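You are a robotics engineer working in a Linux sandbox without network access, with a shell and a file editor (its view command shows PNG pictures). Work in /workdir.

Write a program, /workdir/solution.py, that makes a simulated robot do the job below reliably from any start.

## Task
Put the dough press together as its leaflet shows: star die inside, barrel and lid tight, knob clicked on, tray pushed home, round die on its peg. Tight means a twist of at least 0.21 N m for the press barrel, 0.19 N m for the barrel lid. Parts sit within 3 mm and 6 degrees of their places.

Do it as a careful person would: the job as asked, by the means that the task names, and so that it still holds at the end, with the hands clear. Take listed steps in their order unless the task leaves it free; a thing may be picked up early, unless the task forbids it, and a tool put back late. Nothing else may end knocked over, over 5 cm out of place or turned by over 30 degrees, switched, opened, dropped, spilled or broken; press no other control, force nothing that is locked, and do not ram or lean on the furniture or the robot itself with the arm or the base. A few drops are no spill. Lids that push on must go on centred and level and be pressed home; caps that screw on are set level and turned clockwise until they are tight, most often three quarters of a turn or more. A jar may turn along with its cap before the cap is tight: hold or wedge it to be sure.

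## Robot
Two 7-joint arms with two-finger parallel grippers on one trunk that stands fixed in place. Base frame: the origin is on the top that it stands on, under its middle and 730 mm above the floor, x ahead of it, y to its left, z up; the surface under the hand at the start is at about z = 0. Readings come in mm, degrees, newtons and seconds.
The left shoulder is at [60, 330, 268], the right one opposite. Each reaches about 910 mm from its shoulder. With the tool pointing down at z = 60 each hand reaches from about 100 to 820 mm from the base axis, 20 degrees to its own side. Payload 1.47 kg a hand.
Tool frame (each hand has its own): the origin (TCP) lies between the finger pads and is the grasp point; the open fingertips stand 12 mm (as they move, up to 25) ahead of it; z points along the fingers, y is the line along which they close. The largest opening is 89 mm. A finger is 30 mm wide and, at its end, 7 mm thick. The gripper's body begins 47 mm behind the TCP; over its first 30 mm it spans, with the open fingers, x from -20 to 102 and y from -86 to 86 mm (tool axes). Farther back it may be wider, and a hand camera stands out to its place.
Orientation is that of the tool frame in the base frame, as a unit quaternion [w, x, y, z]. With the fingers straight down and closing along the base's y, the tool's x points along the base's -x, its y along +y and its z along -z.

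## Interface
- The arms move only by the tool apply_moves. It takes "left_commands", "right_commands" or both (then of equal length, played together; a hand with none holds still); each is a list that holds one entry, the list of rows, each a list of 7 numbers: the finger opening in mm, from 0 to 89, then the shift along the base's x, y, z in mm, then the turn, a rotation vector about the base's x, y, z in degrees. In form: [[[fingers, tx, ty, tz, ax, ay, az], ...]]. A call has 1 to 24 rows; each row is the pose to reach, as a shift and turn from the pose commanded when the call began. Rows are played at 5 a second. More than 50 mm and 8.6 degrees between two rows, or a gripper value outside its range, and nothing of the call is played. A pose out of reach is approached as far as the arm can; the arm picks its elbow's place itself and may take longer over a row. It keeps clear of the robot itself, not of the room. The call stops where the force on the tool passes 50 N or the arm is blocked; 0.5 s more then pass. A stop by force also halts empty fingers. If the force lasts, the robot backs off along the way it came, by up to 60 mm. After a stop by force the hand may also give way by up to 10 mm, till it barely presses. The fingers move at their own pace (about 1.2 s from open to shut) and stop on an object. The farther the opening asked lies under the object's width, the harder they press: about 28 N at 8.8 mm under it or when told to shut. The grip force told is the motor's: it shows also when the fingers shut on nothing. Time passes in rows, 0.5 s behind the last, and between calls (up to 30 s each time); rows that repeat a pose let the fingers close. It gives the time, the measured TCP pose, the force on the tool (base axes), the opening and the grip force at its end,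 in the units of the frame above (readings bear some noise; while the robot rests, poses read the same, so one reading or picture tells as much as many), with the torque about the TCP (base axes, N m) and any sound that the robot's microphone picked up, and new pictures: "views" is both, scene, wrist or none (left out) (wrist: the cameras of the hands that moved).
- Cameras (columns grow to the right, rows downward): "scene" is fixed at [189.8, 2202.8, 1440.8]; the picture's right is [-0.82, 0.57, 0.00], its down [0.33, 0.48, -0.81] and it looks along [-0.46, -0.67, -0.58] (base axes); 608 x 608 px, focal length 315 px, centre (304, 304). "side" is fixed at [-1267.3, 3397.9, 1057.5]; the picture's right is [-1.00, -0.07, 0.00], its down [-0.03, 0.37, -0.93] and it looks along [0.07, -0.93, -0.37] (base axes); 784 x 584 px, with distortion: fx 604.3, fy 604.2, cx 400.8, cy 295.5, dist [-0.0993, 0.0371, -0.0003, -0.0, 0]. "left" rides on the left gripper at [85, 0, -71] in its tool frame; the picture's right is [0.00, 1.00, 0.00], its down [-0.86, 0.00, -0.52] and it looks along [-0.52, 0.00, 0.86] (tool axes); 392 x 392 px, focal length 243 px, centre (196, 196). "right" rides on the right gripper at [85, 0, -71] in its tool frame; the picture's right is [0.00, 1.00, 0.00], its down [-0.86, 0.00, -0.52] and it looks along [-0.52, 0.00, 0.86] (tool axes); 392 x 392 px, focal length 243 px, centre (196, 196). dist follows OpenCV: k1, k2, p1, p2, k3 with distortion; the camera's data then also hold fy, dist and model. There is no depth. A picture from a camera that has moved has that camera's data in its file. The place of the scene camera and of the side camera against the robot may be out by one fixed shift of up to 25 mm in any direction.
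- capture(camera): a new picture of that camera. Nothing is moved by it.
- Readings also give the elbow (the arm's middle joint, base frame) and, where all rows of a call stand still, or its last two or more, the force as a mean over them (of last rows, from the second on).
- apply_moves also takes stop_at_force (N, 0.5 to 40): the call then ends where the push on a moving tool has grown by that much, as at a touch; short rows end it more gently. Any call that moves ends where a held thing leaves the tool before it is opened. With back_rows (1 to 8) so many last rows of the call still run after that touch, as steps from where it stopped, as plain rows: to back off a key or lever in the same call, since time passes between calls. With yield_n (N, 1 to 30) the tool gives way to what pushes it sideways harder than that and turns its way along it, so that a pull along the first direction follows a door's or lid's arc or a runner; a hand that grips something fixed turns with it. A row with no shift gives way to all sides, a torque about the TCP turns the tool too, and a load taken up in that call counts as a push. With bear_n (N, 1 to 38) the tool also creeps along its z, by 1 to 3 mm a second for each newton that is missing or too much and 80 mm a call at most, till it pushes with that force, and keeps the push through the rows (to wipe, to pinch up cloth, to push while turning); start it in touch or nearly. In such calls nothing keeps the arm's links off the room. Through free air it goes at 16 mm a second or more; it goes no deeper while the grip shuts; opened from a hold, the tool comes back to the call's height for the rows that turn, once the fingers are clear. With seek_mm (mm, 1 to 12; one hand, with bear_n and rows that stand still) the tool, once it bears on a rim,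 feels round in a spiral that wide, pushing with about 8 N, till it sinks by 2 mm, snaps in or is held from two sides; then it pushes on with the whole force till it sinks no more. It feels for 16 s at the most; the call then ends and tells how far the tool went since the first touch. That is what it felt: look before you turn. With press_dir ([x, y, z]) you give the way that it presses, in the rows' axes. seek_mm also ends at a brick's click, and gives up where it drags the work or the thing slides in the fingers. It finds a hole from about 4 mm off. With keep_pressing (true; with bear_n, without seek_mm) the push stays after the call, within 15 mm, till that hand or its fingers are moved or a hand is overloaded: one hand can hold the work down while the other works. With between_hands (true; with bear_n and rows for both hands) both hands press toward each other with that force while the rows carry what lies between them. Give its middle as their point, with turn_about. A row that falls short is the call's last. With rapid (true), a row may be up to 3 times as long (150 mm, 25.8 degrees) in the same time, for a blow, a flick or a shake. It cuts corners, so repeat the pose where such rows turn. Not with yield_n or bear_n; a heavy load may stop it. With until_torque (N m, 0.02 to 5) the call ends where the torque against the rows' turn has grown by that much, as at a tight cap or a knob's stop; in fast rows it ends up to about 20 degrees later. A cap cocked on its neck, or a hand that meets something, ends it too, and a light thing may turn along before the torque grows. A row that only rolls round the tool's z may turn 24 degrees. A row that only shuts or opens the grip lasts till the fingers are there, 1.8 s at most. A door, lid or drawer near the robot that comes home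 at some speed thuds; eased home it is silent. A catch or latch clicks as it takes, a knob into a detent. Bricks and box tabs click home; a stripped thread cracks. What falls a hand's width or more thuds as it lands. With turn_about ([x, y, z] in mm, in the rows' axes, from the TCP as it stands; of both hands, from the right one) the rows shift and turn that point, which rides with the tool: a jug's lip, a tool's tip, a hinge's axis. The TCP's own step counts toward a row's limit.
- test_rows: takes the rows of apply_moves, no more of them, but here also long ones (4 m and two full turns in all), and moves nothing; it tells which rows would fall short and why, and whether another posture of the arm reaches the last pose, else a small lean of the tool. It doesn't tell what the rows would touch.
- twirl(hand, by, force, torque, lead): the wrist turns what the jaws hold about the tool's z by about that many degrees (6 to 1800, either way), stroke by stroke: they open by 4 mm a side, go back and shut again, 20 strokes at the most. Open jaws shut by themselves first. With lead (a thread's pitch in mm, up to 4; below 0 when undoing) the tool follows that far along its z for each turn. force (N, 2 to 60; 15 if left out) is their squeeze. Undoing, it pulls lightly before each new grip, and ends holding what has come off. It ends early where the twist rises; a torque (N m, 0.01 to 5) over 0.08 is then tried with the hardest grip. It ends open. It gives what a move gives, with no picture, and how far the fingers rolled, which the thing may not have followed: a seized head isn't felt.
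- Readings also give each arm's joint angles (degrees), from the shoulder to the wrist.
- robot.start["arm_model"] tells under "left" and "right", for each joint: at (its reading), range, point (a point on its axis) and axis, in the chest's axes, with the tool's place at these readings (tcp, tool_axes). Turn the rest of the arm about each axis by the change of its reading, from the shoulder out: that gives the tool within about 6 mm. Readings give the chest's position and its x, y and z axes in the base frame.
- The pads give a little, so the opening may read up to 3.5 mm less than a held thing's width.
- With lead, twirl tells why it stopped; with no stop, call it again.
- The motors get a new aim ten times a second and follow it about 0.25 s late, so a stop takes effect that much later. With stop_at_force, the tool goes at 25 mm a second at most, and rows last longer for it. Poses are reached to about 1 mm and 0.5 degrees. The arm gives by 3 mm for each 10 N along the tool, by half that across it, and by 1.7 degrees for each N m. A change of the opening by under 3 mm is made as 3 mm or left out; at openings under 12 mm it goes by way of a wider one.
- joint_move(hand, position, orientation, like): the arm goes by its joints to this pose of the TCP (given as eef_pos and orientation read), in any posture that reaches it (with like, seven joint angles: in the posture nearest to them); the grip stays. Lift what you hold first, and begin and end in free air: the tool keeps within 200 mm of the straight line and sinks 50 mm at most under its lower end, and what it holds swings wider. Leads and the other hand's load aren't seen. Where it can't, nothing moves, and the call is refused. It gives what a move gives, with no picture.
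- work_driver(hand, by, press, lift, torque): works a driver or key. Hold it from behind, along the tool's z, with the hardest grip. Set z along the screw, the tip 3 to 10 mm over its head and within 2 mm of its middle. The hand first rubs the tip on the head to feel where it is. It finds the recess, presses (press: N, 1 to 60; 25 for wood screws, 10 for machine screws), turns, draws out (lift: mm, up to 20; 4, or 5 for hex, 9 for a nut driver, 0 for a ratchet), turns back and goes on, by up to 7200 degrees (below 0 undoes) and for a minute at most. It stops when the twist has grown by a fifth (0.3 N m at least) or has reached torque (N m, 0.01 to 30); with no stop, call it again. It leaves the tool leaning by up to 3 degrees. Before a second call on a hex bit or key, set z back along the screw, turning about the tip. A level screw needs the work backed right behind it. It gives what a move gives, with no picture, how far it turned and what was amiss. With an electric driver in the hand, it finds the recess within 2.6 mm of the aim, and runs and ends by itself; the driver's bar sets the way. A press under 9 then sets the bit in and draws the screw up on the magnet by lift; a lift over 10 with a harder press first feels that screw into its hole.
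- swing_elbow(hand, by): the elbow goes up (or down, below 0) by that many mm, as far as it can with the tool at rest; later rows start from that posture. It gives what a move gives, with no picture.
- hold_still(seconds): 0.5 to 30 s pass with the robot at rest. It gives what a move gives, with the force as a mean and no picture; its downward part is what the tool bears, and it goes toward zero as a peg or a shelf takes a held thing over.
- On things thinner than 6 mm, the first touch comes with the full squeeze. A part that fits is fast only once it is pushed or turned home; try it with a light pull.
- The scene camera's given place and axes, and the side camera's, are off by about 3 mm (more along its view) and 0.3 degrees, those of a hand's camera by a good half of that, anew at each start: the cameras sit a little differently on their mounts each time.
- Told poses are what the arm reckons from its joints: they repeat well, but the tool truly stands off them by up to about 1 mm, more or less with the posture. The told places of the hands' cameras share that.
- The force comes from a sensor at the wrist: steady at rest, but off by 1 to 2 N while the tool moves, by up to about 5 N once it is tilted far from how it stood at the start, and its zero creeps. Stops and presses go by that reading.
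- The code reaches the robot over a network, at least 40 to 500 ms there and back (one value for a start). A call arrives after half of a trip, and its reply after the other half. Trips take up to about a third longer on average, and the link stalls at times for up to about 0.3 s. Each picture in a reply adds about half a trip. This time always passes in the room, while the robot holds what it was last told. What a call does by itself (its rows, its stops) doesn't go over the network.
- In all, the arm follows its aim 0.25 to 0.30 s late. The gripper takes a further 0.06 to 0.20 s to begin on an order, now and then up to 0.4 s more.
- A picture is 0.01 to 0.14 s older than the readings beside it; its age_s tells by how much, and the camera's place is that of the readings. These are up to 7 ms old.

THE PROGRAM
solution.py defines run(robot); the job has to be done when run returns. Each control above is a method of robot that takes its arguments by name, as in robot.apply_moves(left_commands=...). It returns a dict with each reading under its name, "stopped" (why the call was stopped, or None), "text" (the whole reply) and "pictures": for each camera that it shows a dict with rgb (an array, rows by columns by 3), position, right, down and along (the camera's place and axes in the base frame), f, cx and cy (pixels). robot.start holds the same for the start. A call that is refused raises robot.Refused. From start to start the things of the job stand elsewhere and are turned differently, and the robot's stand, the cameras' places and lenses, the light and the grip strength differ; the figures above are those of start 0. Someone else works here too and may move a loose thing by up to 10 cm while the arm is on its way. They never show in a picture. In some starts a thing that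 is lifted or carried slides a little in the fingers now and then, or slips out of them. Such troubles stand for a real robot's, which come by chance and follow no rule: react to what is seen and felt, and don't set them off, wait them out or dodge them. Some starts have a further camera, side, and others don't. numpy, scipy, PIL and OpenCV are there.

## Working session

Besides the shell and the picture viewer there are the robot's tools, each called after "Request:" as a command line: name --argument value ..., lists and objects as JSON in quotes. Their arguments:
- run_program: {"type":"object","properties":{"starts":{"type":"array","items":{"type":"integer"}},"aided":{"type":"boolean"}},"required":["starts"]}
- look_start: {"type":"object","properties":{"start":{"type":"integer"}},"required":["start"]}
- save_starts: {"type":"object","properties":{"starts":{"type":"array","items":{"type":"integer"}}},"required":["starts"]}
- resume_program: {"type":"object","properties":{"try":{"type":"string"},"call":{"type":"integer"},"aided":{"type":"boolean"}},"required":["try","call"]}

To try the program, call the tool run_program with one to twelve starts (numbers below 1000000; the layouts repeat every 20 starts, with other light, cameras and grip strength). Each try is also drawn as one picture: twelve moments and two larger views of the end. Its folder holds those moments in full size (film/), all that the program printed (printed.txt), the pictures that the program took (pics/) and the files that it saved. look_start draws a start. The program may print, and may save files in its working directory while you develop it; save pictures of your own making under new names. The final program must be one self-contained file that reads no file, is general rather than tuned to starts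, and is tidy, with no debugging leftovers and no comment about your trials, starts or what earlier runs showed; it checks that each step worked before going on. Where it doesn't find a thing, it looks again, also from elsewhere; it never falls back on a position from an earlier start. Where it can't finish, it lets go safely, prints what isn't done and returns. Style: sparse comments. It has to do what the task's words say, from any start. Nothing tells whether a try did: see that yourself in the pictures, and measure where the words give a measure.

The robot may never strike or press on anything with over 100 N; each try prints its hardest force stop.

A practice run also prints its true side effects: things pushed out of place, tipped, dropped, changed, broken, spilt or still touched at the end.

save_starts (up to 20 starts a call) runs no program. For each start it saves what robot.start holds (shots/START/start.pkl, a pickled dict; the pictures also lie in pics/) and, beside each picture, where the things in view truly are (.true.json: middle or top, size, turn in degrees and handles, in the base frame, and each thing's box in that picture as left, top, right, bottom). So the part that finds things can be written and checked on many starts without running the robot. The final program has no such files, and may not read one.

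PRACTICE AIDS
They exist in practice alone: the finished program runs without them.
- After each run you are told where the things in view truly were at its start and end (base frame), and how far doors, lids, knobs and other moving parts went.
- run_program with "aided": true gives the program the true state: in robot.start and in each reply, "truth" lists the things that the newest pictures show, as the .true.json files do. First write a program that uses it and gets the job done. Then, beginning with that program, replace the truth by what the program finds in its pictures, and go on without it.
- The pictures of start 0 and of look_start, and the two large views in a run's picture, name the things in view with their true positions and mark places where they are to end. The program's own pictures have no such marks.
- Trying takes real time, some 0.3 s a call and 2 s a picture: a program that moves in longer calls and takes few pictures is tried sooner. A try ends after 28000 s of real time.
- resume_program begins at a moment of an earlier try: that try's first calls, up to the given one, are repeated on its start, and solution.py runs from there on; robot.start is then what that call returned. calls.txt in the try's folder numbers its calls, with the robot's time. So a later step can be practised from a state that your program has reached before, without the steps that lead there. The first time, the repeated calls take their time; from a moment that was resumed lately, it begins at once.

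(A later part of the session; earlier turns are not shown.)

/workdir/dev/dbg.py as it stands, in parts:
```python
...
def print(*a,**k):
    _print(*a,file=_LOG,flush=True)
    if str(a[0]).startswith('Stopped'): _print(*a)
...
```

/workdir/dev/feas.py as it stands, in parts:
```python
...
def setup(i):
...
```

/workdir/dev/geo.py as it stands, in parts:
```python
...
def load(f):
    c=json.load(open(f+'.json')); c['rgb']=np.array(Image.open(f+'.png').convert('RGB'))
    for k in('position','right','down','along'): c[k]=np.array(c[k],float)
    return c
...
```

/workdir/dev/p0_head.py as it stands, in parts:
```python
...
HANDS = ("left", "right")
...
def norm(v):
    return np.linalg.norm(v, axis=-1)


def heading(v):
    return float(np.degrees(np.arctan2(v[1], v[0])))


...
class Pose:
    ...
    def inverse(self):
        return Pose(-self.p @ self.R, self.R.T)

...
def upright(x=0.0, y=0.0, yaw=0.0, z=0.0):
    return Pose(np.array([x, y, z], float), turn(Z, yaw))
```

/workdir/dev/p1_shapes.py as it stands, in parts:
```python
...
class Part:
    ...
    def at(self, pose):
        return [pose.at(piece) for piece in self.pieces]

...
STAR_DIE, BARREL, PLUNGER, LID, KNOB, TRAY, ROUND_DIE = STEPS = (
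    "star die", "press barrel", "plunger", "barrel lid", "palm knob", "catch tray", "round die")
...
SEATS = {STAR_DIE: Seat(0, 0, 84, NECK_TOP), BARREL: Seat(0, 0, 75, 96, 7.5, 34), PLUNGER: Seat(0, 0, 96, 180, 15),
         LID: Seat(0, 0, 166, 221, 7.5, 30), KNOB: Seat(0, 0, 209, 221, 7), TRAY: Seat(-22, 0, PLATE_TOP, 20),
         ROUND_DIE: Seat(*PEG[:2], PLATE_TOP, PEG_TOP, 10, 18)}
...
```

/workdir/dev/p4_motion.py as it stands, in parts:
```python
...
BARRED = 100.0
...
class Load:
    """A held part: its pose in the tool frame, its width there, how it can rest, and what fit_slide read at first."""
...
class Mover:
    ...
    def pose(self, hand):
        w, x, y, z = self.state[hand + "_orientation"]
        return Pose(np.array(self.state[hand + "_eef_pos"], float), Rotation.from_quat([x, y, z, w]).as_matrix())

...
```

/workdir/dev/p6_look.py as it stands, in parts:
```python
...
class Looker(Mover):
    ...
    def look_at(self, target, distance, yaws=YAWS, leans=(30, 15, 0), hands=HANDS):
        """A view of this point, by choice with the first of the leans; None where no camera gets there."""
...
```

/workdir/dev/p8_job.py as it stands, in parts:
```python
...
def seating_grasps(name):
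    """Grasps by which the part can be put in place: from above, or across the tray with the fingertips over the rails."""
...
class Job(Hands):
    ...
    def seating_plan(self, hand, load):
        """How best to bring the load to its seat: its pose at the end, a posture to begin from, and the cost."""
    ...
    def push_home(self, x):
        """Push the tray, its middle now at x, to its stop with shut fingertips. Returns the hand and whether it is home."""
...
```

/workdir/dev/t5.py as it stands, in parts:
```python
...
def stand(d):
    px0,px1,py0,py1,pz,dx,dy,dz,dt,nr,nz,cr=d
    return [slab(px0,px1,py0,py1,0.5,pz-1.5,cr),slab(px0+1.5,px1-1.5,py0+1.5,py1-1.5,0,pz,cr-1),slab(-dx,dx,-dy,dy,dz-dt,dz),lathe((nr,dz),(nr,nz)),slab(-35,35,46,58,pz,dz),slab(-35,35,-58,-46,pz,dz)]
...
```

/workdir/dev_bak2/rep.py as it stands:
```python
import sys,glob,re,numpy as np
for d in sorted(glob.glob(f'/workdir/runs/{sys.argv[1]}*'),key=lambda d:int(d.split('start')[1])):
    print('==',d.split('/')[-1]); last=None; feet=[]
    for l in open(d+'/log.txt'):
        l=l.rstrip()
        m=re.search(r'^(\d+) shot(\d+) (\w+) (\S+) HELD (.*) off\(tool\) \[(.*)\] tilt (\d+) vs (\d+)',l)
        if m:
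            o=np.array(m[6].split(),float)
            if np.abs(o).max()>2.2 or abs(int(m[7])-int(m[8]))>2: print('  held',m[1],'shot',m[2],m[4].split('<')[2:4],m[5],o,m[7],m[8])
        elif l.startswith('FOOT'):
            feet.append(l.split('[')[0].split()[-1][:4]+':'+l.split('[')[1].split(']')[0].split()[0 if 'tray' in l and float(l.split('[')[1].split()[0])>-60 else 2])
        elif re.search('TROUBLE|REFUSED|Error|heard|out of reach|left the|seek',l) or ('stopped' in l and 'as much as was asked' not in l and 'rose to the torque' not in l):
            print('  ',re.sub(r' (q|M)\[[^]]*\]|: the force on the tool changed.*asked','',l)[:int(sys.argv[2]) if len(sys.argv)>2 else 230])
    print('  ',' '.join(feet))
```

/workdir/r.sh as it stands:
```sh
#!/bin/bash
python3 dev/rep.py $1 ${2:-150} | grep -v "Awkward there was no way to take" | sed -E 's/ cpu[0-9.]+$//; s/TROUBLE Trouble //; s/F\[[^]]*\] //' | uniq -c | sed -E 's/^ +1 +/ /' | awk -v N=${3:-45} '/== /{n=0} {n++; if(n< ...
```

```bash
cd /workdir && ./r.sh 033 140 30 | head -220; grep -c leant runs/033_*/log.txt | tr '\n' ' '
```

```text
 == 033_start81
 (0.1) (0.0) (0.6) (0.6) (1.2) snap (0.0) (1.1) push -57.2 True  (0.3) t 797.2 cpu 39 calls 339
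 == 033_start82
 187 t422.6 l lower<screw_on<fit {'bear_n': 8, 'seek_mm': 5} p[368.5  30.  196.7] tilt0.3 w55.9/28.0 !! the left tool went 
 (0.1) (-0.4) (0.0) (0.0) (0.8) snap (-0.6) (0.2) push -60.1 True  (0.2) t 772.3 cpu 24 calls 329
 == 033_start83
 the left hand did not get there
 EXAMINE catch tray [ 349.1 -170.2   25. ] tilt 0 truth ([348.0, -170.0, 25.0], 0)
 (0.7) (0.5) (0.5) (0.9) (1.3) snap (0.1) (0.7) push -21.5 True  (0.9) t 773.3 cpu 49 calls 451
 == 033_start84
 111 t169.4 l rise<pick<move<straighten<fetch  p[436.  328.1 127.8] tilt45.0 w32.8/0.0 !! stopped in row 5 (left hand): the
 the press barrel slipped out of the fingers
 EXAMINE press barrel [440.3 358.3  26.8] tilt 95 truth ([441.0, 358.0, 27.0], 95)
 EXAMINE press barrel [440.3 360.2  52.5] tilt 0 truth ([441.0, 360.0, 53.0], 0)
 (0.0) (-0.2) (-0.1) (0.3) (1.0) snap (-0.3) (0.8) push -48.0 True  (0.5) t 699.0 cpu 37 calls 396
 == 033_start85
 (0.2) (0.2) (0.2) (0.5) (0.9) snap (-0.1) (0.6) push -59.4 True  (0.6) t 689.8 cpu 31 calls 353
 == 033_start86
 (0.2) (-0.2) (0.1) (0.2) (0.6) snap (-0.3) (0.7) push -39.4 True  (0.3) t 714.9 cpu 30 calls 350
 == 033_start87
 (0.2) (0.2) (0.5) (0.6) (1.0) snap (0.2) (1.5) push -57.3 True  (0.6) t 639.7 cpu 23 calls 332
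 == 033_start88
 (0.1) (-0.2) (0.1) (0.1) (0.8) snap (-0.4) (1.5) push -56.5 True  (0.2) t 824.0 cpu 48 calls 374
 == 033_start89
 84 t125.2 r rise<pick<move<straighten<fetch  p[ 338.2 -302.2   99.1] tilt44.8 w45.5/0.0 !! stopped in row 4 (right hand): 
 the press barrel slipped out of the fingers
 EXAMINE press barrel [ 368.  -321.6   26.8] tilt 95 truth ([368.0, -321.0, 27.0], 95)
 115 t169.5 r leg<follow<travel<set_down<move  p[ 360.8 -298.3  129. ] tilt44.6 w44.7/0.0 like-err0 !! stopped (right hand)
 the press barrel slipped out of the fingers
 EXAMINE press barrel [ 382.9 -266.9   26.8] tilt 95 truth ([383.0, -266.0, 27.0], 95)
 144 t208.1 r rise<pick<move<straighten<fetch  p[ 383.9 -279.1   97.5] tilt44.9 w32.8/0.1 !! stopped in row 4 (right hand):
 the press barrel slipped out of the fingers
 EXAMINE press barrel [ 360.6 -263.4   26.8] tilt 95 truth ([360.0, -263.0, 27.0], 95)
 EXAMINE press barrel [ 440.  -359.5   52.5] tilt 0 truth ([440.0, -359.0, 53.0], 0)
 held 289 shot 56 ['check_hold', 'lower'] barrel lid [-0.5  0.3  0.2] 4 0
 401 t694.3 l rise<pick<fetch<start_tray<slide_in  p[419.8 324.5 100.4] tilt10.2 w42.0/0.0 !! stopped in row 4 (left hand):
 the catch tray slipped out of the fingers
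 EXAMINE catch tray [431.8 344.3  13. ] tilt 0 truth ([431.0, 345.0, 13.0], 0)
 429 t734.8 l rise<pick<fetch<start_tray<slide_in  p[410.6 310.2 100.2] tilt10.1 w42.0/0.1 !! stopped in row 4 (left hand):
 the catch tray slipped out of the fingers
 EXAMINE catch tray [424.8 331.7  13. ] tilt 0 truth ([425.0, 332.0, 13.0], 0)
 507 t850.0 l leg<follow<travel<fetch<lower  p[ 233.6 -128.5  148.4] tilt6.8 w28.7/0.0 like-err11 !! heard: thud | stopped (le
 the round die slipped out of the fingers
 EXAMINE round die [ 262.8 -142.     6. ] tilt 0 truth ([263.0, -142.0, 6.0], 180)
 held 545 shot 97 ['check_hold', 'fetch'] round die [-0.1  0.2 -0.2] 180 0
 held 551 shot 98 ['check_hold', 'lower'] round die [0.1 0.9 0. ] 180 0
 (0.2) (0.1) (0.1) (0.2) (1.0) snap (-0.2) (0.7) push -75.6 True  (0.2) t 929.4 cpu 59 calls 561
 == 033_start90
 (-0.1) (-0.5) (0.0) (0.2) (0.8) snap (-0.4) (0.6) push -78.7 True  (0.6) t 700.5 cpu 37 calls 379
 == 033_start91
 EXAMINE press barrel [ 471.5 -442.5   26.8] tilt 95 truth ([472.0, -443.0, 27.0], 95)
 EXAMINE press barrel [ 400.  -479.2   52.5] tilt 0 truth ([401.0, -480.0, 53.0], 0)
 (0.1) (-0.4) (0.1) (0.2) (0.7) snap (-0.3) (0.7) push -28.2 True  (0.0) t 671.5 cpu 36 calls 374
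 == 033_start92
 (-0.2) (-0.1) (0.1) (0.0) (0.3) snap (-0.8) (0.5) push -75.3 True  (0.2) t 798.1 cpu 44 calls 430
runs/033_start81/log.txt:0 runs/033_start82/log.txt:0 runs/033_start83/log.txt:0 runs/033_start84/log.txt:0 runs/033_start85/log.txt:0 runs/033_start86/log.txt:0 runs/033_start87/log.txt:0 runs/033_start88/log.txt:0 runs/033_start89/log.txt:0 runs/033_start90/log.txt:0 runs/033_start91/log.txt:0 runs/033_start92/log.txt:0 
```

```bash
cd /workdir && grep -n "TROUBLE" -B8 -A3 runs/033_start83/log.txt | grep -v "^--" | cut -c1-260 | tail -32; grep -n "shot" runs/033_start89/log.txt | tail -12 | cut -c1-200; cat dev/repro.py
```

```text
220-223 t428.7 l touch<feel<standing_out<screw_on<fit {'stop_at_force': 5.0} p[ 371.2 -170.6  211.6] tilt0.1 F[0.  0.9 0.4] M[-0.02, 0.06, 0.01] w30.4/0.7 q[38, 26, 26, 88, -12, 69, -85] !! stopped in row 15 (left hand): the force on the tool changed by as muc
221-224 t430.2 l touch<feel<standing_out<screw_on<fit {'stop_at_force': 5.0} p[ 371.3 -170.6  211.6] tilt0.2 F[0.1 0.9 0.4] M[-0.03, 0.03, 0.0] w30.4/0.1 q[38, 26, 26, 88, -12, 69, -85] !! stopped in row 5 (left hand): the force on the tool changed by as much 
222-FEEL 0.9 cpu0.0
223-225 t431.2 l go<conclude<screw_on<fit  p[ 370.6 -170.3  236.9] tilt0.4 F[ 0.5  0.4 -0.5] M[-0.07, 0.07, 0.0] w30.4/0.1 q[38, 25, 26, 85, -12, 72, -85]
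224:TROUBLE Awkward there was no way to take the palm knob
225-CHOOSE palm knob [ 260.1 -375.3   15. ] tilt 0 truth ([260.0, -377.0, 15.0], 0) right n540 cpu4.3
226-226 t437.9 l rise<park<travel<pick<move  p[ 370.9 -170.3  271.4] tilt0.2 F[ 0.1  0.2 -0.5] M[-0.04, 0.02, 0.0] w30.4/0.0 q[38, 25, 27, 80, -11, 78, -85]
227-227 t439.4 l leg<follow<park<travel<pick  p[456.5 246.2 426. ] tilt7.6 F[0.6 0.3 0. ] M[-0.02, 0.05, 0.02] w30.4/0.1 q[3, -10, 12, 95, -5, 96, -85] like-err1
280-280 t515.6 r click_on<fit {'stop_at_force': 33} p[ 371.3 -170.5  263.2] tilt0.7 F[-0.5  0.   2.9] M[0.0, -0.02, 0.0] w0.0/21.3 q[27, -25, 0, 135, 0, 69, -93] !! heard: snap | stopped in row 15 (right hand): the force on the tool changed by as much as was a
281-281 t516.5 r go<feel<standing_out<click_on<fit  p[ 370.4 -171.9  284.5] tilt0.1 F[-0.1  0.3  0.1] M[-0.04, -0.01, 0.0] w0.0/21.8 q[27, -26, 0, 132, 0, 73, -93]
282-282 t517.5 r grip<feel<standing_out<click_on<fit  p[ 370.4 -171.9  284.5] tilt0.1 F[-0.1  0.2  0.1] M[-0.03, -0.02, 0.0] w0.0/21.6 q[27, -25, 0, 132, 0, 73, -93]
283-283 t518.5 r go<feel<standing_out<click_on<fit  p[ 369.5 -171.3  280.6] tilt0.5 F[0.  0.2 0.1] M[-0.01, -0.01, 0.0] w0.0/21.5 q[27, -25, 0, 132, 0, 73, -93]
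284-284 t522.1 r touch<feel<standing_out<click_on<fit {'stop_at_force': 5.0} p[ 370.2 -171.1  263.4] tilt0.5 F[-0.2  0.2  1.2] M[-0.01, -0.02, 0.0] w0.0/21.6 q[27, -25, 0, 135, 0, 70, -93] !! stopped in row 15 (right hand): the force on the tool changed by as 
285-285 t523.7 r touch<feel<standing_out<click_on<fit {'stop_at_force': 5.0} p[ 370.  -171.8  263.3] tilt0.3 F[-0.3  0.4  1.3] M[-0.03, -0.02, 0.0] w0.0/21.5 q[27, -25, 0, 135, 0, 70, -93] !! stopped in row 5 (right hand): the force on the tool changed by as m
286-FEEL 0.1 cpu0.0
287-286 t524.7 r go<conclude<click_on<fit  p[ 369.4 -171.6  288.1] tilt0.3 F[-0.1  0.1  0. ] M[0.0, -0.02, 0.0] w0.0/22.1 q[27, -26, 0, 132, 0, 74, -93]
288:TROUBLE Awkward there was no way to take the catch tray
289-CHOOSE catch tray [ 181.4 -199.    13. ] tilt 0 truth ([178.0, -199.0, 13.0], 0) left n60 cpu0.6
290-287 t529.0 r rise<park<travel<pick<move  p[ 369.2 -171.7  295.7] tilt0.3 F[0.1 0.3 0. ] M[-0.03, 0.01, 0.0] w0.0/22.0 q[28, -26, 0, 130, 0, 75, -93]
291-288 t530.6 r leg<follow<park<travel<pick  p[ 243.6 -330.2  480.6] tilt0.1 F[-0.2  0.1  0.1] M[-0.01, -0.01, 0.0] w0.0/21.9 q[0, -45, 0, 110, 0, 115, -92] like-err0
352-346 t617.7 l leg<follow<travel<push_home<slide_in  p[ 260.3 -127.3  132.4] tilt12.0 F[ 0.5  0.3 -0.3] M[-0.04, 0.08, 0.0] w0.0/22.1 q[63, 19, 0, 107, 7, 64, -54] like-err0
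353-347 t619.0 l leg<follow<travel<push_home<slide_in  p[ 236.7 -170.   165.3] tilt9.8 F[ 0.3  0.4 -0.3] M[-0.06, 0.06, -0.02] w0.0/22.4 q[67, 18, 0, 104, 10, 62, -28] like-err0
354-348 t620.5 l go<push_home<slide_in<fit  p[ 236.8 -169.7   85.2] tilt10.1 F[ 0.3  0.3 -0.4] M[-0.05, 0.06, -0.01] w0.0/22.7 q[66, 24, 1, 109, 11, 51, -30]
355-349 t622.9 l touch<push_home<slide_in<fit {'stop_at_force': 5.0} p[ 236.7 -170.5   54.9] tilt10.1 F[ 0.4  0.3 -0.4] M[-0.05, 0.07, 0.0] w0.0/22.2 q[68, 28, 0, 110, 13, 48, -32]
356-350 t627.3 l touch<push_home<slide_in<fit {'stop_at_force': 8} p[ 278.8 -171.8   52.3] tilt15.5 F[-0.9  0.8  0.2] M[-0.06, 0.08, -0.02] w0.0/22.5 q[84, 27, -15, 116, -15, 34, -7] !! stopped in row 18 (left hand): the force on the tool changed by as much as
357-351 t628.7 l touch<push_home<slide_in<fit {'stop_at_force': 8} p[ 279.2 -171.9   52.3] tilt15.6 F[-8.3  0.9  2.6] M[-0.01, 0.16, 0.0] w0.0/22.7 q[84, 27, -15, 116, -15, 34, -7]
358-352 t629.6 l go<push_home<slide_in<fit  p[ 279.  -171.8   52.3] tilt15.8 F[-3.1  0.1  1.4] M[-0.04, 0.11, -0.03] w0.0/23.0 q[84, 27, -15, 116, -15, 34, -7]
359-353 t630.6 l go<push_home<slide_in<fit  p[ 278.2 -170.9   51.9] tilt16.2 F[ 0.6 -0.3  1.5] M[-0.07, 0.0, -0.04] w0.0/22.6 q[85, 27, -15, 116, -15, 34, -6]
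360:TROUBLE Trouble the left hand did not get there
361-355 t634.6 l rise<travel<look_at<search<locate  p[ 277.2 -171.    86.1] tilt16.1 F[ 0.4  0.5 -0.4] M[-0.07, 0.04, -0.04] w0.0/22.7 q[85, 23, -15, 115, -16, 38, -7]
362-356 t635.8 r leg<follow<park<travel<look_at  p[ 314.9 -398.3  521.5] tilt20.0 F[0.3 0.1 0.2] M[0.01, 0.04, 0.0] w0.0/21.9 q[-15, -45, 0, 110, 0, 95, -91] like-err0
363-ROUTE 2 cpu0.1
487:493 shot87 left still_there<pick<fetch<lower<drop_in
489:496 shot88 left still_there<pick<fetch<lower<drop_in
493:501 shot89 left pick<fetch<lower<drop_in<fit
506:513 shot90 left look_at<hunt<locate<lower<drop_in
508:516 shot91 left look_at<examine<hunt<locate<lower
510:519 shot92 left look_at<examine<hunt<locate<lower
512:522 shot93 left look_at<examine<hunt<locate<lower
523:531 shot94 right still_there<pick<fetch<lower<drop_in
525:534 shot95 right still_there<pick<fetch<lower<drop_in
529:539 shot96 right pick<fetch<lower<drop_in<fit
536:545 shot97 right check_hold<fetch<lower<drop_in<fit HELD round die off(tool) [-0.1  0.2 -0.2] tilt 180 vs 0
543:551 shot98 right check_hold<lower<drop_in<fit HELD round die off(tool) [0.1 0.9 0. ] tilt 180 vs 0
exec(open('/workdir/dev/feas.py').read().split("if __name__")[0])
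def from_shot(run,k=-1):
    S=load_shots(run); s=S[k]
    i=int(run.split('start')[1])%20
    class R: start=pickle.load(open(f'/workdir/shots/{i}/start.pkl','rb'))
    j=Job(R); j.state.update(s['st'])
    j.bench.stand=Pose(*s['stand']); j.bench.leaflet=s['leaflet'] and Pose(*s['leaflet'])
    j.bench.parts={n:Pose(*p) for n,p in s['parts'].items()}
    return j,S
```

```bash
cd /workdir/dev && OMP_NUM_THREADS=1 python3 -c "
import pickle,numpy as np,cv2
S=pickle.load(open('/workdir/runs/033_start89/shots.pkl','rb'))
out=[]
for k in (87,88,89,91,92,93,94,95,96):
    s=S[k]; t=[o for o in s['truth'] if o['name']=='round die']
    if not t: continue
    c=np.array(t[0]['centre']); d=c-np.array(s['position'])
    u=s['cx']+s['f']*d@s['right']/(d@s['along']); v=s['cy']+s['f']*d@s['down']/(d@s['along'])
    r=int(34*s['f']/np.linalg.norm(d))
    im=cv2.getRectSubPix(np.ascontiguousarray(s['rgb']),(2*r,2*r),(float(u),float(v)))
    im=cv2.resize(im,(300,300),interpolation=cv2.INTER_CUBIC); cv2.putText(im,f'{k} tilt {t[0][\"tilt\"]}',(5,20),0,0.6,(255,0,0),2)
    out.append(im)
print(t)
while len(out)%3: out.append(out[0]*0)
cv2.imwrite('/workdir/v/a.png',np.vstack([np.hstack(out[i:i+3]) for i in range(0,len(out),3)])[...,::-1])
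"
```

```text
[{'name': 'round die', 'centre': [262.0, -142.0, 6.0], 'size': [43.0, 43.0, 12.0], 'yaw': -111.0, 'tilt': 180, 'foot_top_z': [0.0, 12.0]}]
```

View /workdir/v/a.png

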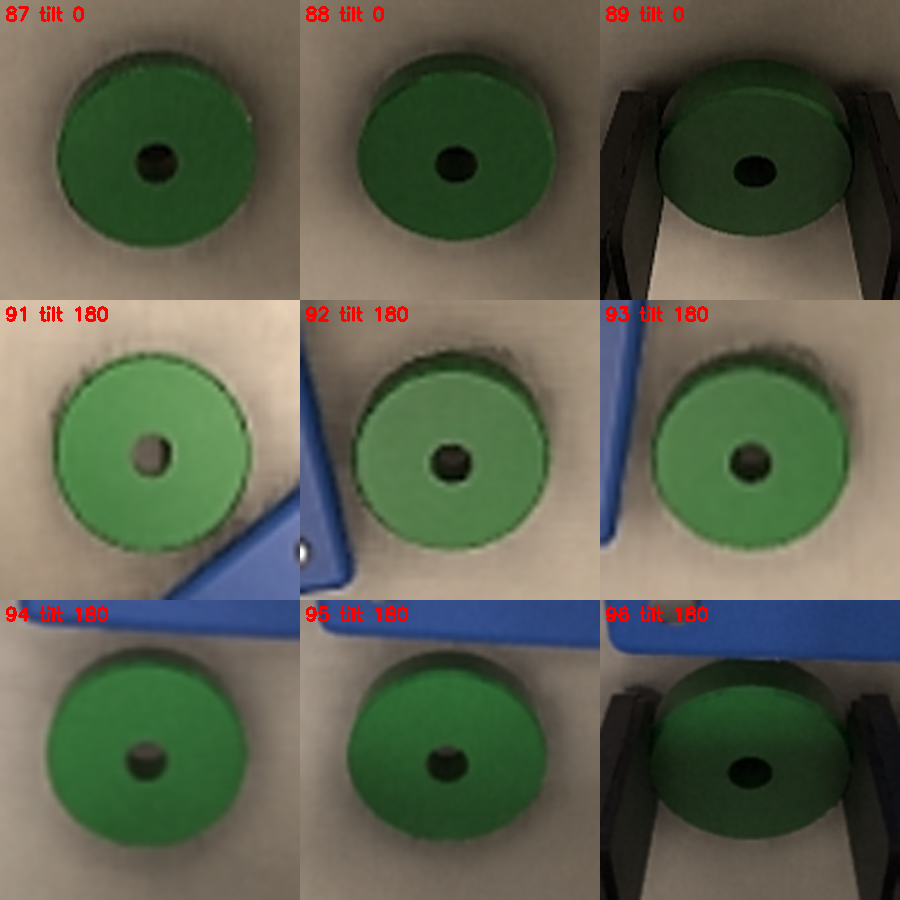

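```bash
cd /workdir/dev && OMP_NUM_THREADS=1 python3 -c "
import pickle,numpy as np,cv2,glob
rows=[]
for f in sorted(glob.glob('/workdir/runs/*/shots.pkl')):
    try: S=pickle.load(open(f,'rb'))
    except Exception: continue
    for k,s in enumerate(S):
        if not isinstance(s,dict) or not s.get('truth'): continue
        for o in s['truth']:
            if o['name'] in('round die','star die') and o.get('tilt',0)>30:
                c=np.array(o['centre']); d=c-np.array(s['position'])
                z=d@s['along']
                if z<20: continue
                u=s['cx']+s['f']*d@s['right']/z; v=s['cy']+s['f']*d@s['down']/z
                if 30<u<360 and 30<v<360 and np.linalg.norm(d)<330: rows.append((f.split('/')[3],k,o['name'],o['tilt'],round(np.linalg.norm(d)),s.get('tag','')[:20]))
import collections
g=collections.defaultdict(list)
for r in rows: g[r[0],r[2]].append((r[1],r[3],r[4]))
for k,v in g.items(): print(k,v[:12])
"
```

```text
('025_start0', 'star die') [(13, 180, 294), (14, 180, 280), (15, 180, 282), (16, 180, 220), (17, 180, 171), (18, 180, 127), (19, 180, 126), (20, 180, 127), (25, 180, 247), (26, 180, 232), (27, 180, 214), (38, 180, 215)]
('025_start0', 'round die') [(133, 180, 293), (134, 180, 283), (135, 180, 281), (136, 180, 217), (137, 180, 169), (138, 180, 124), (139, 180, 125), (140, 180, 125)]
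('025_start17', 'star die') [(11, 161, 287), (12, 161, 279), (13, 161, 279), (14, 161, 220), (15, 161, 172), (16, 161, 130), (17, 161, 130), (18, 174, 129), (19, 175, 129), (20, 174, 129), (21, 174, 129), (23, 180, 292)]
('025_start5', 'star die') [(13, 180, 291), (14, 180, 282), (15, 180, 281), (16, 180, 220), (17, 180, 171), (18, 180, 127), (19, 180, 127), (20, 180, 127), (26, 180, 206), (27, 180, 299), (28, 180, 273), (29, 180, 252)]
('033_start89', 'round die') [(91, 180, 294), (92, 180, 283), (93, 180, 281), (94, 180, 218), (95, 180, 169), (96, 180, 125), (97, 180, 125), (98, 180, 125)]
```

```bash
cd /workdir/dev && OMP_NUM_THREADS=1 python3 -c "
import pickle,numpy as np,cv2
def crop(s,name,k):
    t=[o for o in s['truth'] if o['name']==name]
    if not t: return None
    c=np.array(t[0]['centre']); d=c-np.array(s['position'])
    u=s['cx']+s['f']*d@s['right']/(d@s['along']); v=s['cy']+s['f']*d@s['down']/(d@s['along'])
    r=int(30*s['f']/np.linalg.norm(d))
    im=cv2.getRectSubPix(np.ascontiguousarray(s['rgb']),(2*r,2*r),(float(u),float(v)))
    im=np.clip(im*(150/np.percentile(im[r//2:-r//2,r//2:-r//2].max(2),70)),0,255).astype(np.uint8)
    im=cv2.resize(im,(300,300),interpolation=cv2.INTER_CUBIC); cv2.putText(im,f'{k} tilt {t[0][\"tilt\"]}',(5,20),0,0.6,(255,0,0),2)
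    return im
out=[]
for run,name in (('025_start0','round die'),('025_start0','star die'),('025_start5','star die')):
    S=pickle.load(open(f'/workdir/runs/{run}/shots.pkl','rb'))
    for tilt in (0,180):
        n=0
        for k,s in enumerate(S):
            t=[o for o in s['truth'] if o['name']==name]
            if t and t[0]['tilt']==tilt and t[0]['centre'][2]<10 and np.linalg.norm(np.array(t[0]['centre'])-s['position'])<180 and n<2:
                out.append(crop(s,name,k)); n+=1
        while n<2: out.append(np.zeros((300,300,3),np.uint8)); n+=1
cv2.imwrite('/workdir/v/a.png',np.vstack([np.hstack(out[i:i+4]) for i in range(0,len(out),4)])[...,::-1])
"
```

```text
(no output)
```

View /workdir/v/a.png

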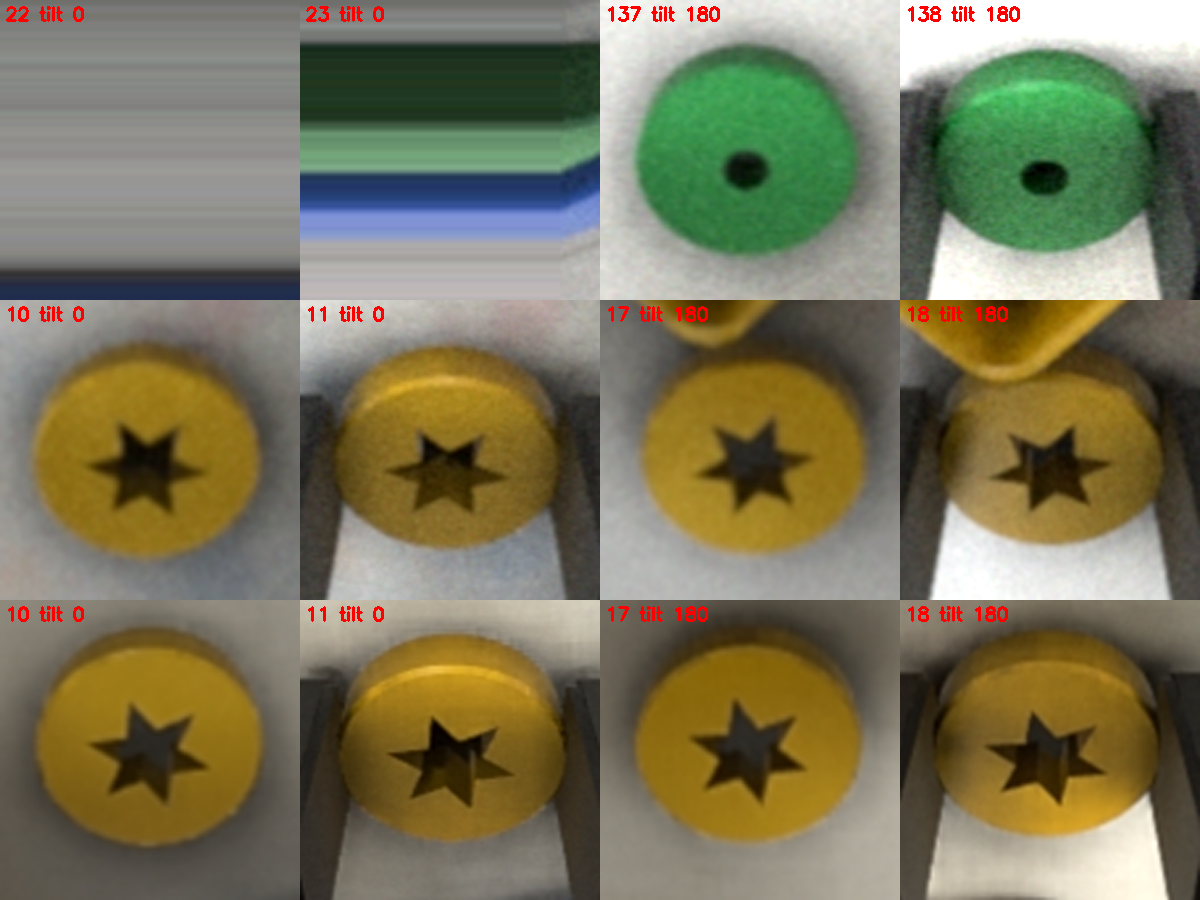

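```bash
cd /workdir/dev && cat feas.py; echo ------; cat cover.py; echo -----; ls; OMP_NUM_THREADS=1 python3 - <<'E'
import json,glob,pickle,numpy as np,re
for i in range(20):
    fs=sorted(glob.glob(f'/workdir/runs/*_start{i+60}/log.txt')+glob.glob(f'/workdir/runs/*_start{i+80}/log.txt'))
    l=[x for x in open(fs[-1]) if x.startswith('SURVEY')] if fs else ['']
    s=pickle.load(open(f'/workdir/shots/{i}/start.pkl','rb'))
    print(i,l[0][7:75] if l else '', s['chest position'], s['left_eef_pos'], s['right_eef_pos'])
E
```

```text
exec(open('/workdir/dev/common.py').read())
import time
SH={0:(0,-100),3:(0,-200),6:(0,50),9:(-50,0),10:(-50,-50),11:(0,-100),12:(-100,0),13:(-50,50),14:(0,-100),15:(-50,50),16:(-50,-50)}
def EXTRA(i):
    for f in glob.glob(f'/workdir/runs/*_start{i}/shots.pkl')[::-1]:
        T={}
        for s in pickle.load(open(f,'rb'))[:14]:
            for o in s.get('truth') or []: T.setdefault(o['name'],o)
        if all(n in T for n in PARTS): return T
    return {n:dict(centre=(500,350,0),yaw=0,tilt=0) for n in PARTS}
def setup(i):
    class R: start=pickle.load(open(f'/workdir/shots/{i}/start.pkl','rb'))
    j=Job(R); T={}
    for f in glob.glob(f'/workdir/shots/{i}/pics/*.true.json'): T.update({o['name']:o for o in json.load(open(f))['things']})
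    j.bench.stand=upright(*(np.array([370,30])+SH.get(i,(0,0))))
    c=T['dough press leaflet']['centre']; j.bench.leaflet=upright(c[0]-96.5,c[1])
    for n in PARTS:
        if n not in T: T[n]=EXTRA(i)[n]
        o=T[n]; x,y,_=o['centre']
        j.bench.parts[n]=upright(x,y,o['yaw'])*resting_poses(n)[1] if o['tilt']>45 else upright(x,y,o['yaw']+90)
    return j
class Done(Exception): pass
def dry(j,n,log):
    """plan fetch without moving"""
    G=seating_grasps(n)
    uses=lambda:[(h,g) for h in HANDS for g in G[::len(G)//8] if j.seating_plan(h,Load(n,g.inverse(),g.width,upright()))[2]<BARRED]
    def pick(name,grasps,aft):
        h,g,q=j.choose(name,grasps,aft); pose=j.bench.parts[name]
        c=j.descents(h,[pose*g],g.opening,[name])[1][0]; lean=np.degrees(np.arccos(min(1,-(pose*g).R[2,2])))
        log.append(f"{h[0]}{lean:.0f}:{c:.0f}+{aft(h,g):.0f}")
        j.load[h]=Load(name,g.inverse(),g.width,settled(name,j.bench.parts.pop(name))); return h
    def set_down(h,then=()):
        L=j.load[h]; p,q,c=j.set_down_plan(h,L,then); log.append(f'down{c:.0f}'); j.bench.parts[L.name]=upright(*p.at(PARTS[L.name].middle)[:2])*settled(L.name,p); j.load[h]=None
    def meeting(*a):
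        r=Job.meeting(j,*a); log.append(f'meet{r[0].p.round()}'); h=other(a[0]); j.load={a[0]:None,h:Load(n,r[1].inverse(),r[1].width,upright())}; set_down(h,uses()); raise Done
    def forget(name,near):
        d=(near-j.bench.parts[name].at(PARTS[name].middle))*[1,1,0]; p=j.bench.parts[name].shifted(d)
        if solid_distance((near*[1,1,0]+5*Z)[None],j.bench.stand,STAND[:1])[0]>0: p=p.shifted(-PARTS[name].lowest(p)*Z)
        j.bench.parts[name]=p; log.append(f'SHOVE{d[:2].round().astype(int).tolist()}'); raise Done
    j.bench.forget=forget; j.travel=j.grip=lambda *a:None
    j.pick,j.set_down,j.meeting=pick,set_down,meeting
    for _ in range(6):
        try:
            if j.bench.parts[n].tilt>3: raise Awkward()
            h=j.pick(n,G,lambda h,g:j.seating_plan(h,Load(n,g.inverse(),g.width,upright()))[2])
            if n==TRAY: log.append(f'to{(j.seating_plan(h,j.load[h])[0].p-j.bench.stand.p)[0]:.0f}')
            j.load[h]=None; return True
        except Awkward:
            try: j.straighten(n,uses())
            except Done: pass
            except Trouble as e: log.append('FAIL '+str(e)); j.load={h:None for h in HANDS}; return False
if __name__=='__main__':
  for i in map(int,sys.argv[1:]):
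    j=setup(i); out=[]; t=time.time()
    for n in PARTS:
        if n not in j.bench.parts: continue
        log=[]; dry(j,n,log)
        out.append(n.split()[-1][:4]+' '+' '.join(log)); j.bench.parts[n]=j.bench.stand*SEATS[n].pose(); j.bench.fitted.add(n)
    print(i,' | '.join(out),f'{time.time()-t:.0f}s',flush=True)
------
exec(open('/workdir/dev/feas.py').read().split("if __name__")[0])
import copy
def case(seed):
    r=np.random.default_rng(seed); i=int(r.integers(20)); j=copy.deepcopy(BASE[i]) if i in BASE else None
    if j is None: BASE[i]=setup(i); BASE[i].robot=None; j=copy.deepcopy(BASE[i])
    k=int(r.integers(7)); n=STEPS[k]; b=j.bench
    for m in STEPS[:k]: b.parts[m]=b.stand*SEATS[m].pose(); b.fitted.add(m)
    rests=resting_poses(n)
    while True:
        rest=rests[int(r.integers(len(rests)))]
        if r.random()<0.65: p=b.stand.p[:2]+r.normal(0,120,2)
        else: p=b.stand.p[:2]+[r.uniform(-430,370),r.uniform(-575,450)]
        for z in (0,12,72):
            pose=upright(*p,r.uniform(0,360),z)*rest; pts=pose.at(PARTS[n].points); mid=pose.at(PARTS[n].middle)
            if z and solid_distance((mid*[1,1,0]+(z-1)*Z)[None],b.stand,STAND[:3])[0]>0: continue
            feet=min(rod_distance(pts,a.foot,a.foot+200*Z,63).min() for a in j.arms.values())
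            if p[0]>-50 and b.room_distance(pts).min()>(-5 if abs(p[1]-b.leaflet.p[1])<220 and p[0]>b.stand.p[0] else 0) and b.clutter_distance(pts,[n]).min()>-0.6 and feet>0 and not (p[0]>b.leaflet.p[0] and abs(p[1]-b.leaflet.p[1])<220):
                if seed>=1000:
                    if z: continue
                    way=turn(Z,r.uniform(0,360))@X; hit=False
                    for s in range(200):
                        q=pts+(s+1)*2*way
                        feet=min(rod_distance(q,a.foot,a.foot+200*Z,63).min() for a in j.arms.values())
                        if q[:,0].mean()<-50 or q[:,1].mean()>b.stand.p[1]+430: break
                        hit=min(b.room_distance(q).min()+5*(b.leaflet_distance(q).min()<5),b.clutter_distance(q,[n]).min(),feet)<0
                        if hit: break
                    if not hit: continue
                    pose=pose.shifted(2*s*way)
                b.parts[n]=pose; return i,j,n,pose
BASE={}
if __name__=='__main__':
  for seed in (range(int(sys.argv[1]),int(sys.argv[2])) if sys.argv[1]!='l' else map(int,sys.argv[2:])):
    i,j,n,pose=case(seed); log=[]; t=time.time()
    ok=dry(j,n,log); m=pose.at(PARTS[n].middle)
    print(seed,'OK' if ok else 'BAD',i,n.replace(' ','_'),'tilt',round(pose.tilt),'abs',m.round().astype(int).tolist(),'rel',(m-j.bench.stand.p).round().astype(int).tolist()[:2],' '.join(log),f'{time.time()-t:.0f}s',flush=True)
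-----
common.py
cover.py
data.pkl
dbg.py
drops.pkl
e1.py
e2.py
e3.py
ed.py
endcheck.py
exam.py
feas.py
geo.py
kin0.py
lib0.py
mkdata.py
mont.py
old
p0_head.py
p1_shapes.py
p2_vision.py
p3_arm.py
p4_motion.py
p5_find.py
p6_look.py
p7_hands.py
p8_job.py
refit.py
rep.py
repro.py
shots.py
t.py
t1.py
t10.py
t11.py
t12.py
t13.py
t14.py
t15.py
t16.py
t17.py
t18.py
t19.py
t2.py
t20.py
t21.py
t22.py
t23.py
t3.py
t4.py
t5.py
t6.py
t7.py
t8.py
t9.py
t_meet.py
t_mv.py
x1.py
x2.py
x3.py
x4.py
x5.py
x6.py
x7.py
x8.py
0 [370.2 -69.8   0. ] -0.04 leaflet [ 490.5 -112.7    0. ] {'star die' [-0.2, 0.2, 268.1] [384.5, 73.5, 301.1] [410.0, -368.8, 309.8]
1 [369.9  29.5   0. ] 0.17 leaflet [523.6  10.2   0. ] {'star die': np [-0.1, 0.1, 267.9] [344.2, 186.3, 373.1] [370.0, -128.4, 375.5]
2 [369.6  28.3   0. ] 0.02 leaflet [511.  -35.5   0. ] {'star die': np [0.1, 0.1, 267.9] [383.6, 80.9, 332.5] [335.3, -201.4, 375.3]
3 [ 370.6 -170.7    0. ] -0.09 leaflet [ 481.8 -178.1    0. ] {'star d [0.1, 0.1, 267.9] [461.8, -34.1, 253.9] [66.5, -623.8, 358.2]
4 [369.9  30.3   0. ] -0.02 leaflet [522.9  10.2   0. ] {'plunger': np [0.0, -0.1, 268.0] [415.0, 205.8, 289.2] [444.7, -127.3, 285.7]
5 [370.1  29.9   0. ] -0.08 leaflet [522.6   9.3   0. ] {'star die': n [-0.0, -0.0, 267.9] [372.8, 119.7, 317.9] [389.4, -249.8, 326.6]
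6 [370.2  79.6   0. ] 0.18 leaflet [524.2  60.1   0. ] {'star die': np [0.0, 0.1, 267.9] [413.5, 208.3, 276.8] [371.0, -126.4, 331.7]
7 [369.6  30.7   0. ] 0.25 leaflet [523.7  10.5   0. ] {'star die': np [0.1, 0.1, 268.0] [414.5, 206.0, 317.1] [378.0, -101.8, 335.9]
8 [370.6  29.2   0. ] 0.09 leaflet [469.8 -51.7   0. ] {'star die': np [0.1, 0.1, 268.2] [422.4, 189.2, 284.3] [424.0, -185.7, 275.1]
9 [320.4  29.2   0. ] 0.02 leaflet [465.   -6.7   0. ] {'star die': np [0.1, -0.0, 268.1] [318.5, 35.2, 383.8] [502.8, -349.2, 283.1]
10 [320.1 -20.5   0. ] -0.01 leaflet [462.9 -58.1   0. ] {'star die': n [0.0, -0.0, 268.1] [354.1, 167.0, 353.8] [355.9, -164.5, 334.6]
11 [369.4 -70.8   0. ] 0.10 leaflet [522.1 -89.7   0. ] {'star die': np [0.0, -0.0, 268.0] [382.9, 80.4, 333.6] [415.3, -205.4, 312.9]
12 [270.1  29.5   0. ] 0.22 leaflet [423.3   9.4   0. ] {'star die': np [-0.1, -0.0, 268.3] [373.3, 334.5, 313.9] [461.8, -31.8, 350.3]
13 [319.4  79.5   0. ] -0.10 leaflet [472.6  59.2   0. ] {'star die': n [-0.0, -0.0, 268.0] [372.8, 120.9, 358.5] [347.0, -180.9, 376.5]
14 [369.3 -70.    0. ] -0.14 leaflet [523.9 -94.8   0. ] {'star die': n [-0.1, -0.1, 268.0] [388.6, -48.9, 284.8] [339.6, -524.6, 364.0]
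15 [319.9  78.7   0. ] 0.08 leaflet [474.4 113.2   0. ] {'plunger': np. [0.0, -0.2, 268.0] [389.5, 249.6, 346.5] [389.2, -43.9, 324.4]
16 [320.8 -20.1   0. ] 0.01 leaflet [476.6 -41.9   0. ] {'star die': np [0.1, -0.1, 268.1] [385.2, 71.5, 343.2] [361.3, -289.6, 333.9]
17 [369.3  29.6   0. ] 0.03 leaflet [525.5   8.7   0. ] {'star die': np [-0.0, -0.0, 268.0] [356.3, 163.1, 362.7] [352.9, -168.4, 321.4]
18 [369.8  29.5   0. ] 0.08 leaflet [493.4  34.6   0. ] {'star die': np [-0.0, -0.2, 268.0] [380.2, 92.3, 316.4] [356.2, -162.6, 326.7]
19 [370.1  30.5   0. ] 0.10 leaflet [505.2  30.4   0. ] {'star die': np [0.1, -0.2, 268.0] [382.8, 84.0, 314.6] [327.4, -214.4, 363.8]
```

```bash
cd /workdir/dev && cat > grid.py <<'E'
exec(open('/workdir/dev/feas.py').read().split("if __name__")[0])
import copy
def shifted(i,x,y):
    j=setup(i); b=j.bench; d=np.array([x,y,0])-b.stand.p
    b.stand=b.stand.shifted(d); b.leaflet=b.leaflet.shifted(d); b.parts={n:p.shifted(d) for n,p in b.parts.items()}
    return j
if __name__=='__main__':
  for x in map(int,sys.argv[1:]):
    row=[]
    for y in range(-320,281,50):
        j=shifted(1,x,y); b=j.bench; parts=b.parts; leaflet=b.leaflet; b.parts={}; b.leaflet=None
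        j.travel=lambda *a:None; j.look=lambda h:True
        s=''
        for hand in ('right','left'):
            outward=heading(b.stand.p-j.arms[hand].foot)
            s+=str(sum(bool(j.look_at(b.stand.at([-15,-35,30]),300,outward+yaw+np.array([-20,0,20]),(15,0),[hand])) for yaw in (60,180,300)))
        b.leaflet=leaflet; s+=':'
        for n in STEPS:
            G=seating_grasps(n)
            ok=[h for h in HANDS if any(j.seating_plan(h,Load(n,g.inverse(),g.width,upright()))[2]<BARRED for g in G[::len(G)//4])]
            s+='b' if len(ok)==2 else ok[0][0] if ok else '-'
            if n==TRAY:
                class Stop(Exception): pass
                def tr(*a): raise Stop
                j.travel=tr
                try: j.push_home(-70)
                except Stop: s+='+'
                except Trouble: s+='!'
            b.parts[n]=b.stand*SEATS[n].pose(); b.fitted.add(n)
        row.append(f'{y}={s}')
    print(x,' '.join(row),flush=True)
E
export OMP_NUM_THREADS=1; (python3 grid.py 170 220 270 320 > g1.txt 2>&1 &) ; python3 grid.py 370 420 470 520 > g2.txt 2>&1; sleep 20; cat g1.txt g2.txt
```

```text
170 -320=00:------!- -270=00:------!- -220=20:------!- -170=20:-rrrr-!- -120=30:bbbbbl!- -70=33:bbbbb-+- -20=33:bbbbb-!- 30=33:bbbbb-!r 80=33:bbbbb-+r 130=33:bbbbb-!r 180=13:------!r 230=03:------!- 280=02:------!-
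220 -320=20:------!- -270=20:------!- -220=20:-rrrr-!- -170=30:bbbbb-!- -120=33:bbbbb-!- -70=33:bbbbb-+- -20=33:bbbbb-!r 30=33:bbbbb-!r 80=33:bbbbb-+r 130=33:bbbbb-!r 180=23:lllll-!r 230=03:------!l 280=03:------!-
270 -320=30:-rrrr-!- -270=30:rrrrr-!- -220=31:bbbbb-!- -170=33:bbbbb-!- -120=33:bbbbbl+- -70=33:bbbbbb+r -20=33:bbbbbb+r 30=33:bbbbbb+r 80=33:bbbbbb+r 130=33:bbbbb-!r 180=33:bbbbb-!r 230=13:bbbbb-!l 280=03:lllll-!l
320 -320=30:brrrr-!r -270=32:bbrbb-!r -220=33:bbbbb-!r -170=33:bbbbb-!r -120=33:bbbbbb+r -70=33:bbbbbb+r -20=33:bbbbbb+b 30=33:bbbbbb+b 80=33:bbbbbb+b 130=33:bbbbbb+r 180=33:bbbbb-!r 230=33:bbbbb-!l 280=03:lllll-!l
370 -320=31:rrrrr-!r -270=33:bbrrr-!r -220=33:bbbbb-!r -170=33:bbbbbb+r -120=33:bbbbbb+r -70=33:bbbbbb+b -20=33:bbbbbb+b 30=33:bbbbbb+b 80=33:bbbbbb+b 130=33:bbbbbb+b 180=33:bbbbbl+b 230=33:bbbbb-!l 280=03:lllll-!l
420 -320=31:rrrrrr!r -270=31:brrrrr+r -220=33:bbrbbr+r -170=33:bbbbbb+r -120=33:bbbbbb+b -70=33:bbbbbb+b -20=33:bbbbbb+b 30=33:bbbbbb+b 80=33:bbbbbb+b 130=33:bbbbbb+b 180=33:bbbbbb+b 230=33:bblbbl+l 280=03:llllll!l
470 -320=30:rrrrrb+r -270=31:rrrrrb+r -220=33:bbrrrb+r -170=33:bbrbbb+r -120=33:bbbbbb+b -70=33:bbbbbb+b -20=33:bbbbbb+b 30=33:bbbbbb+b 80=33:bbbbbb+b 130=33:bbbbbb+b 180=33:bblbbb+b 230=33:bllllb+b 280=03:llllll+l
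520 -320=30:rrrrr-+r -270=31:rrrrrb+r -220=31:rrrrrb+r -170=33:bbrrrb+r -120=33:bbbbbb+b -70=33:bbbbbb+b -20=33:bbbbbb+b 30=33:bbbbbb+b 80=33:bbbbbb+b 130=33:bblbbb+b 180=33:bblllb+b 230=33:lllllb+b 280=03:llllll+l
```

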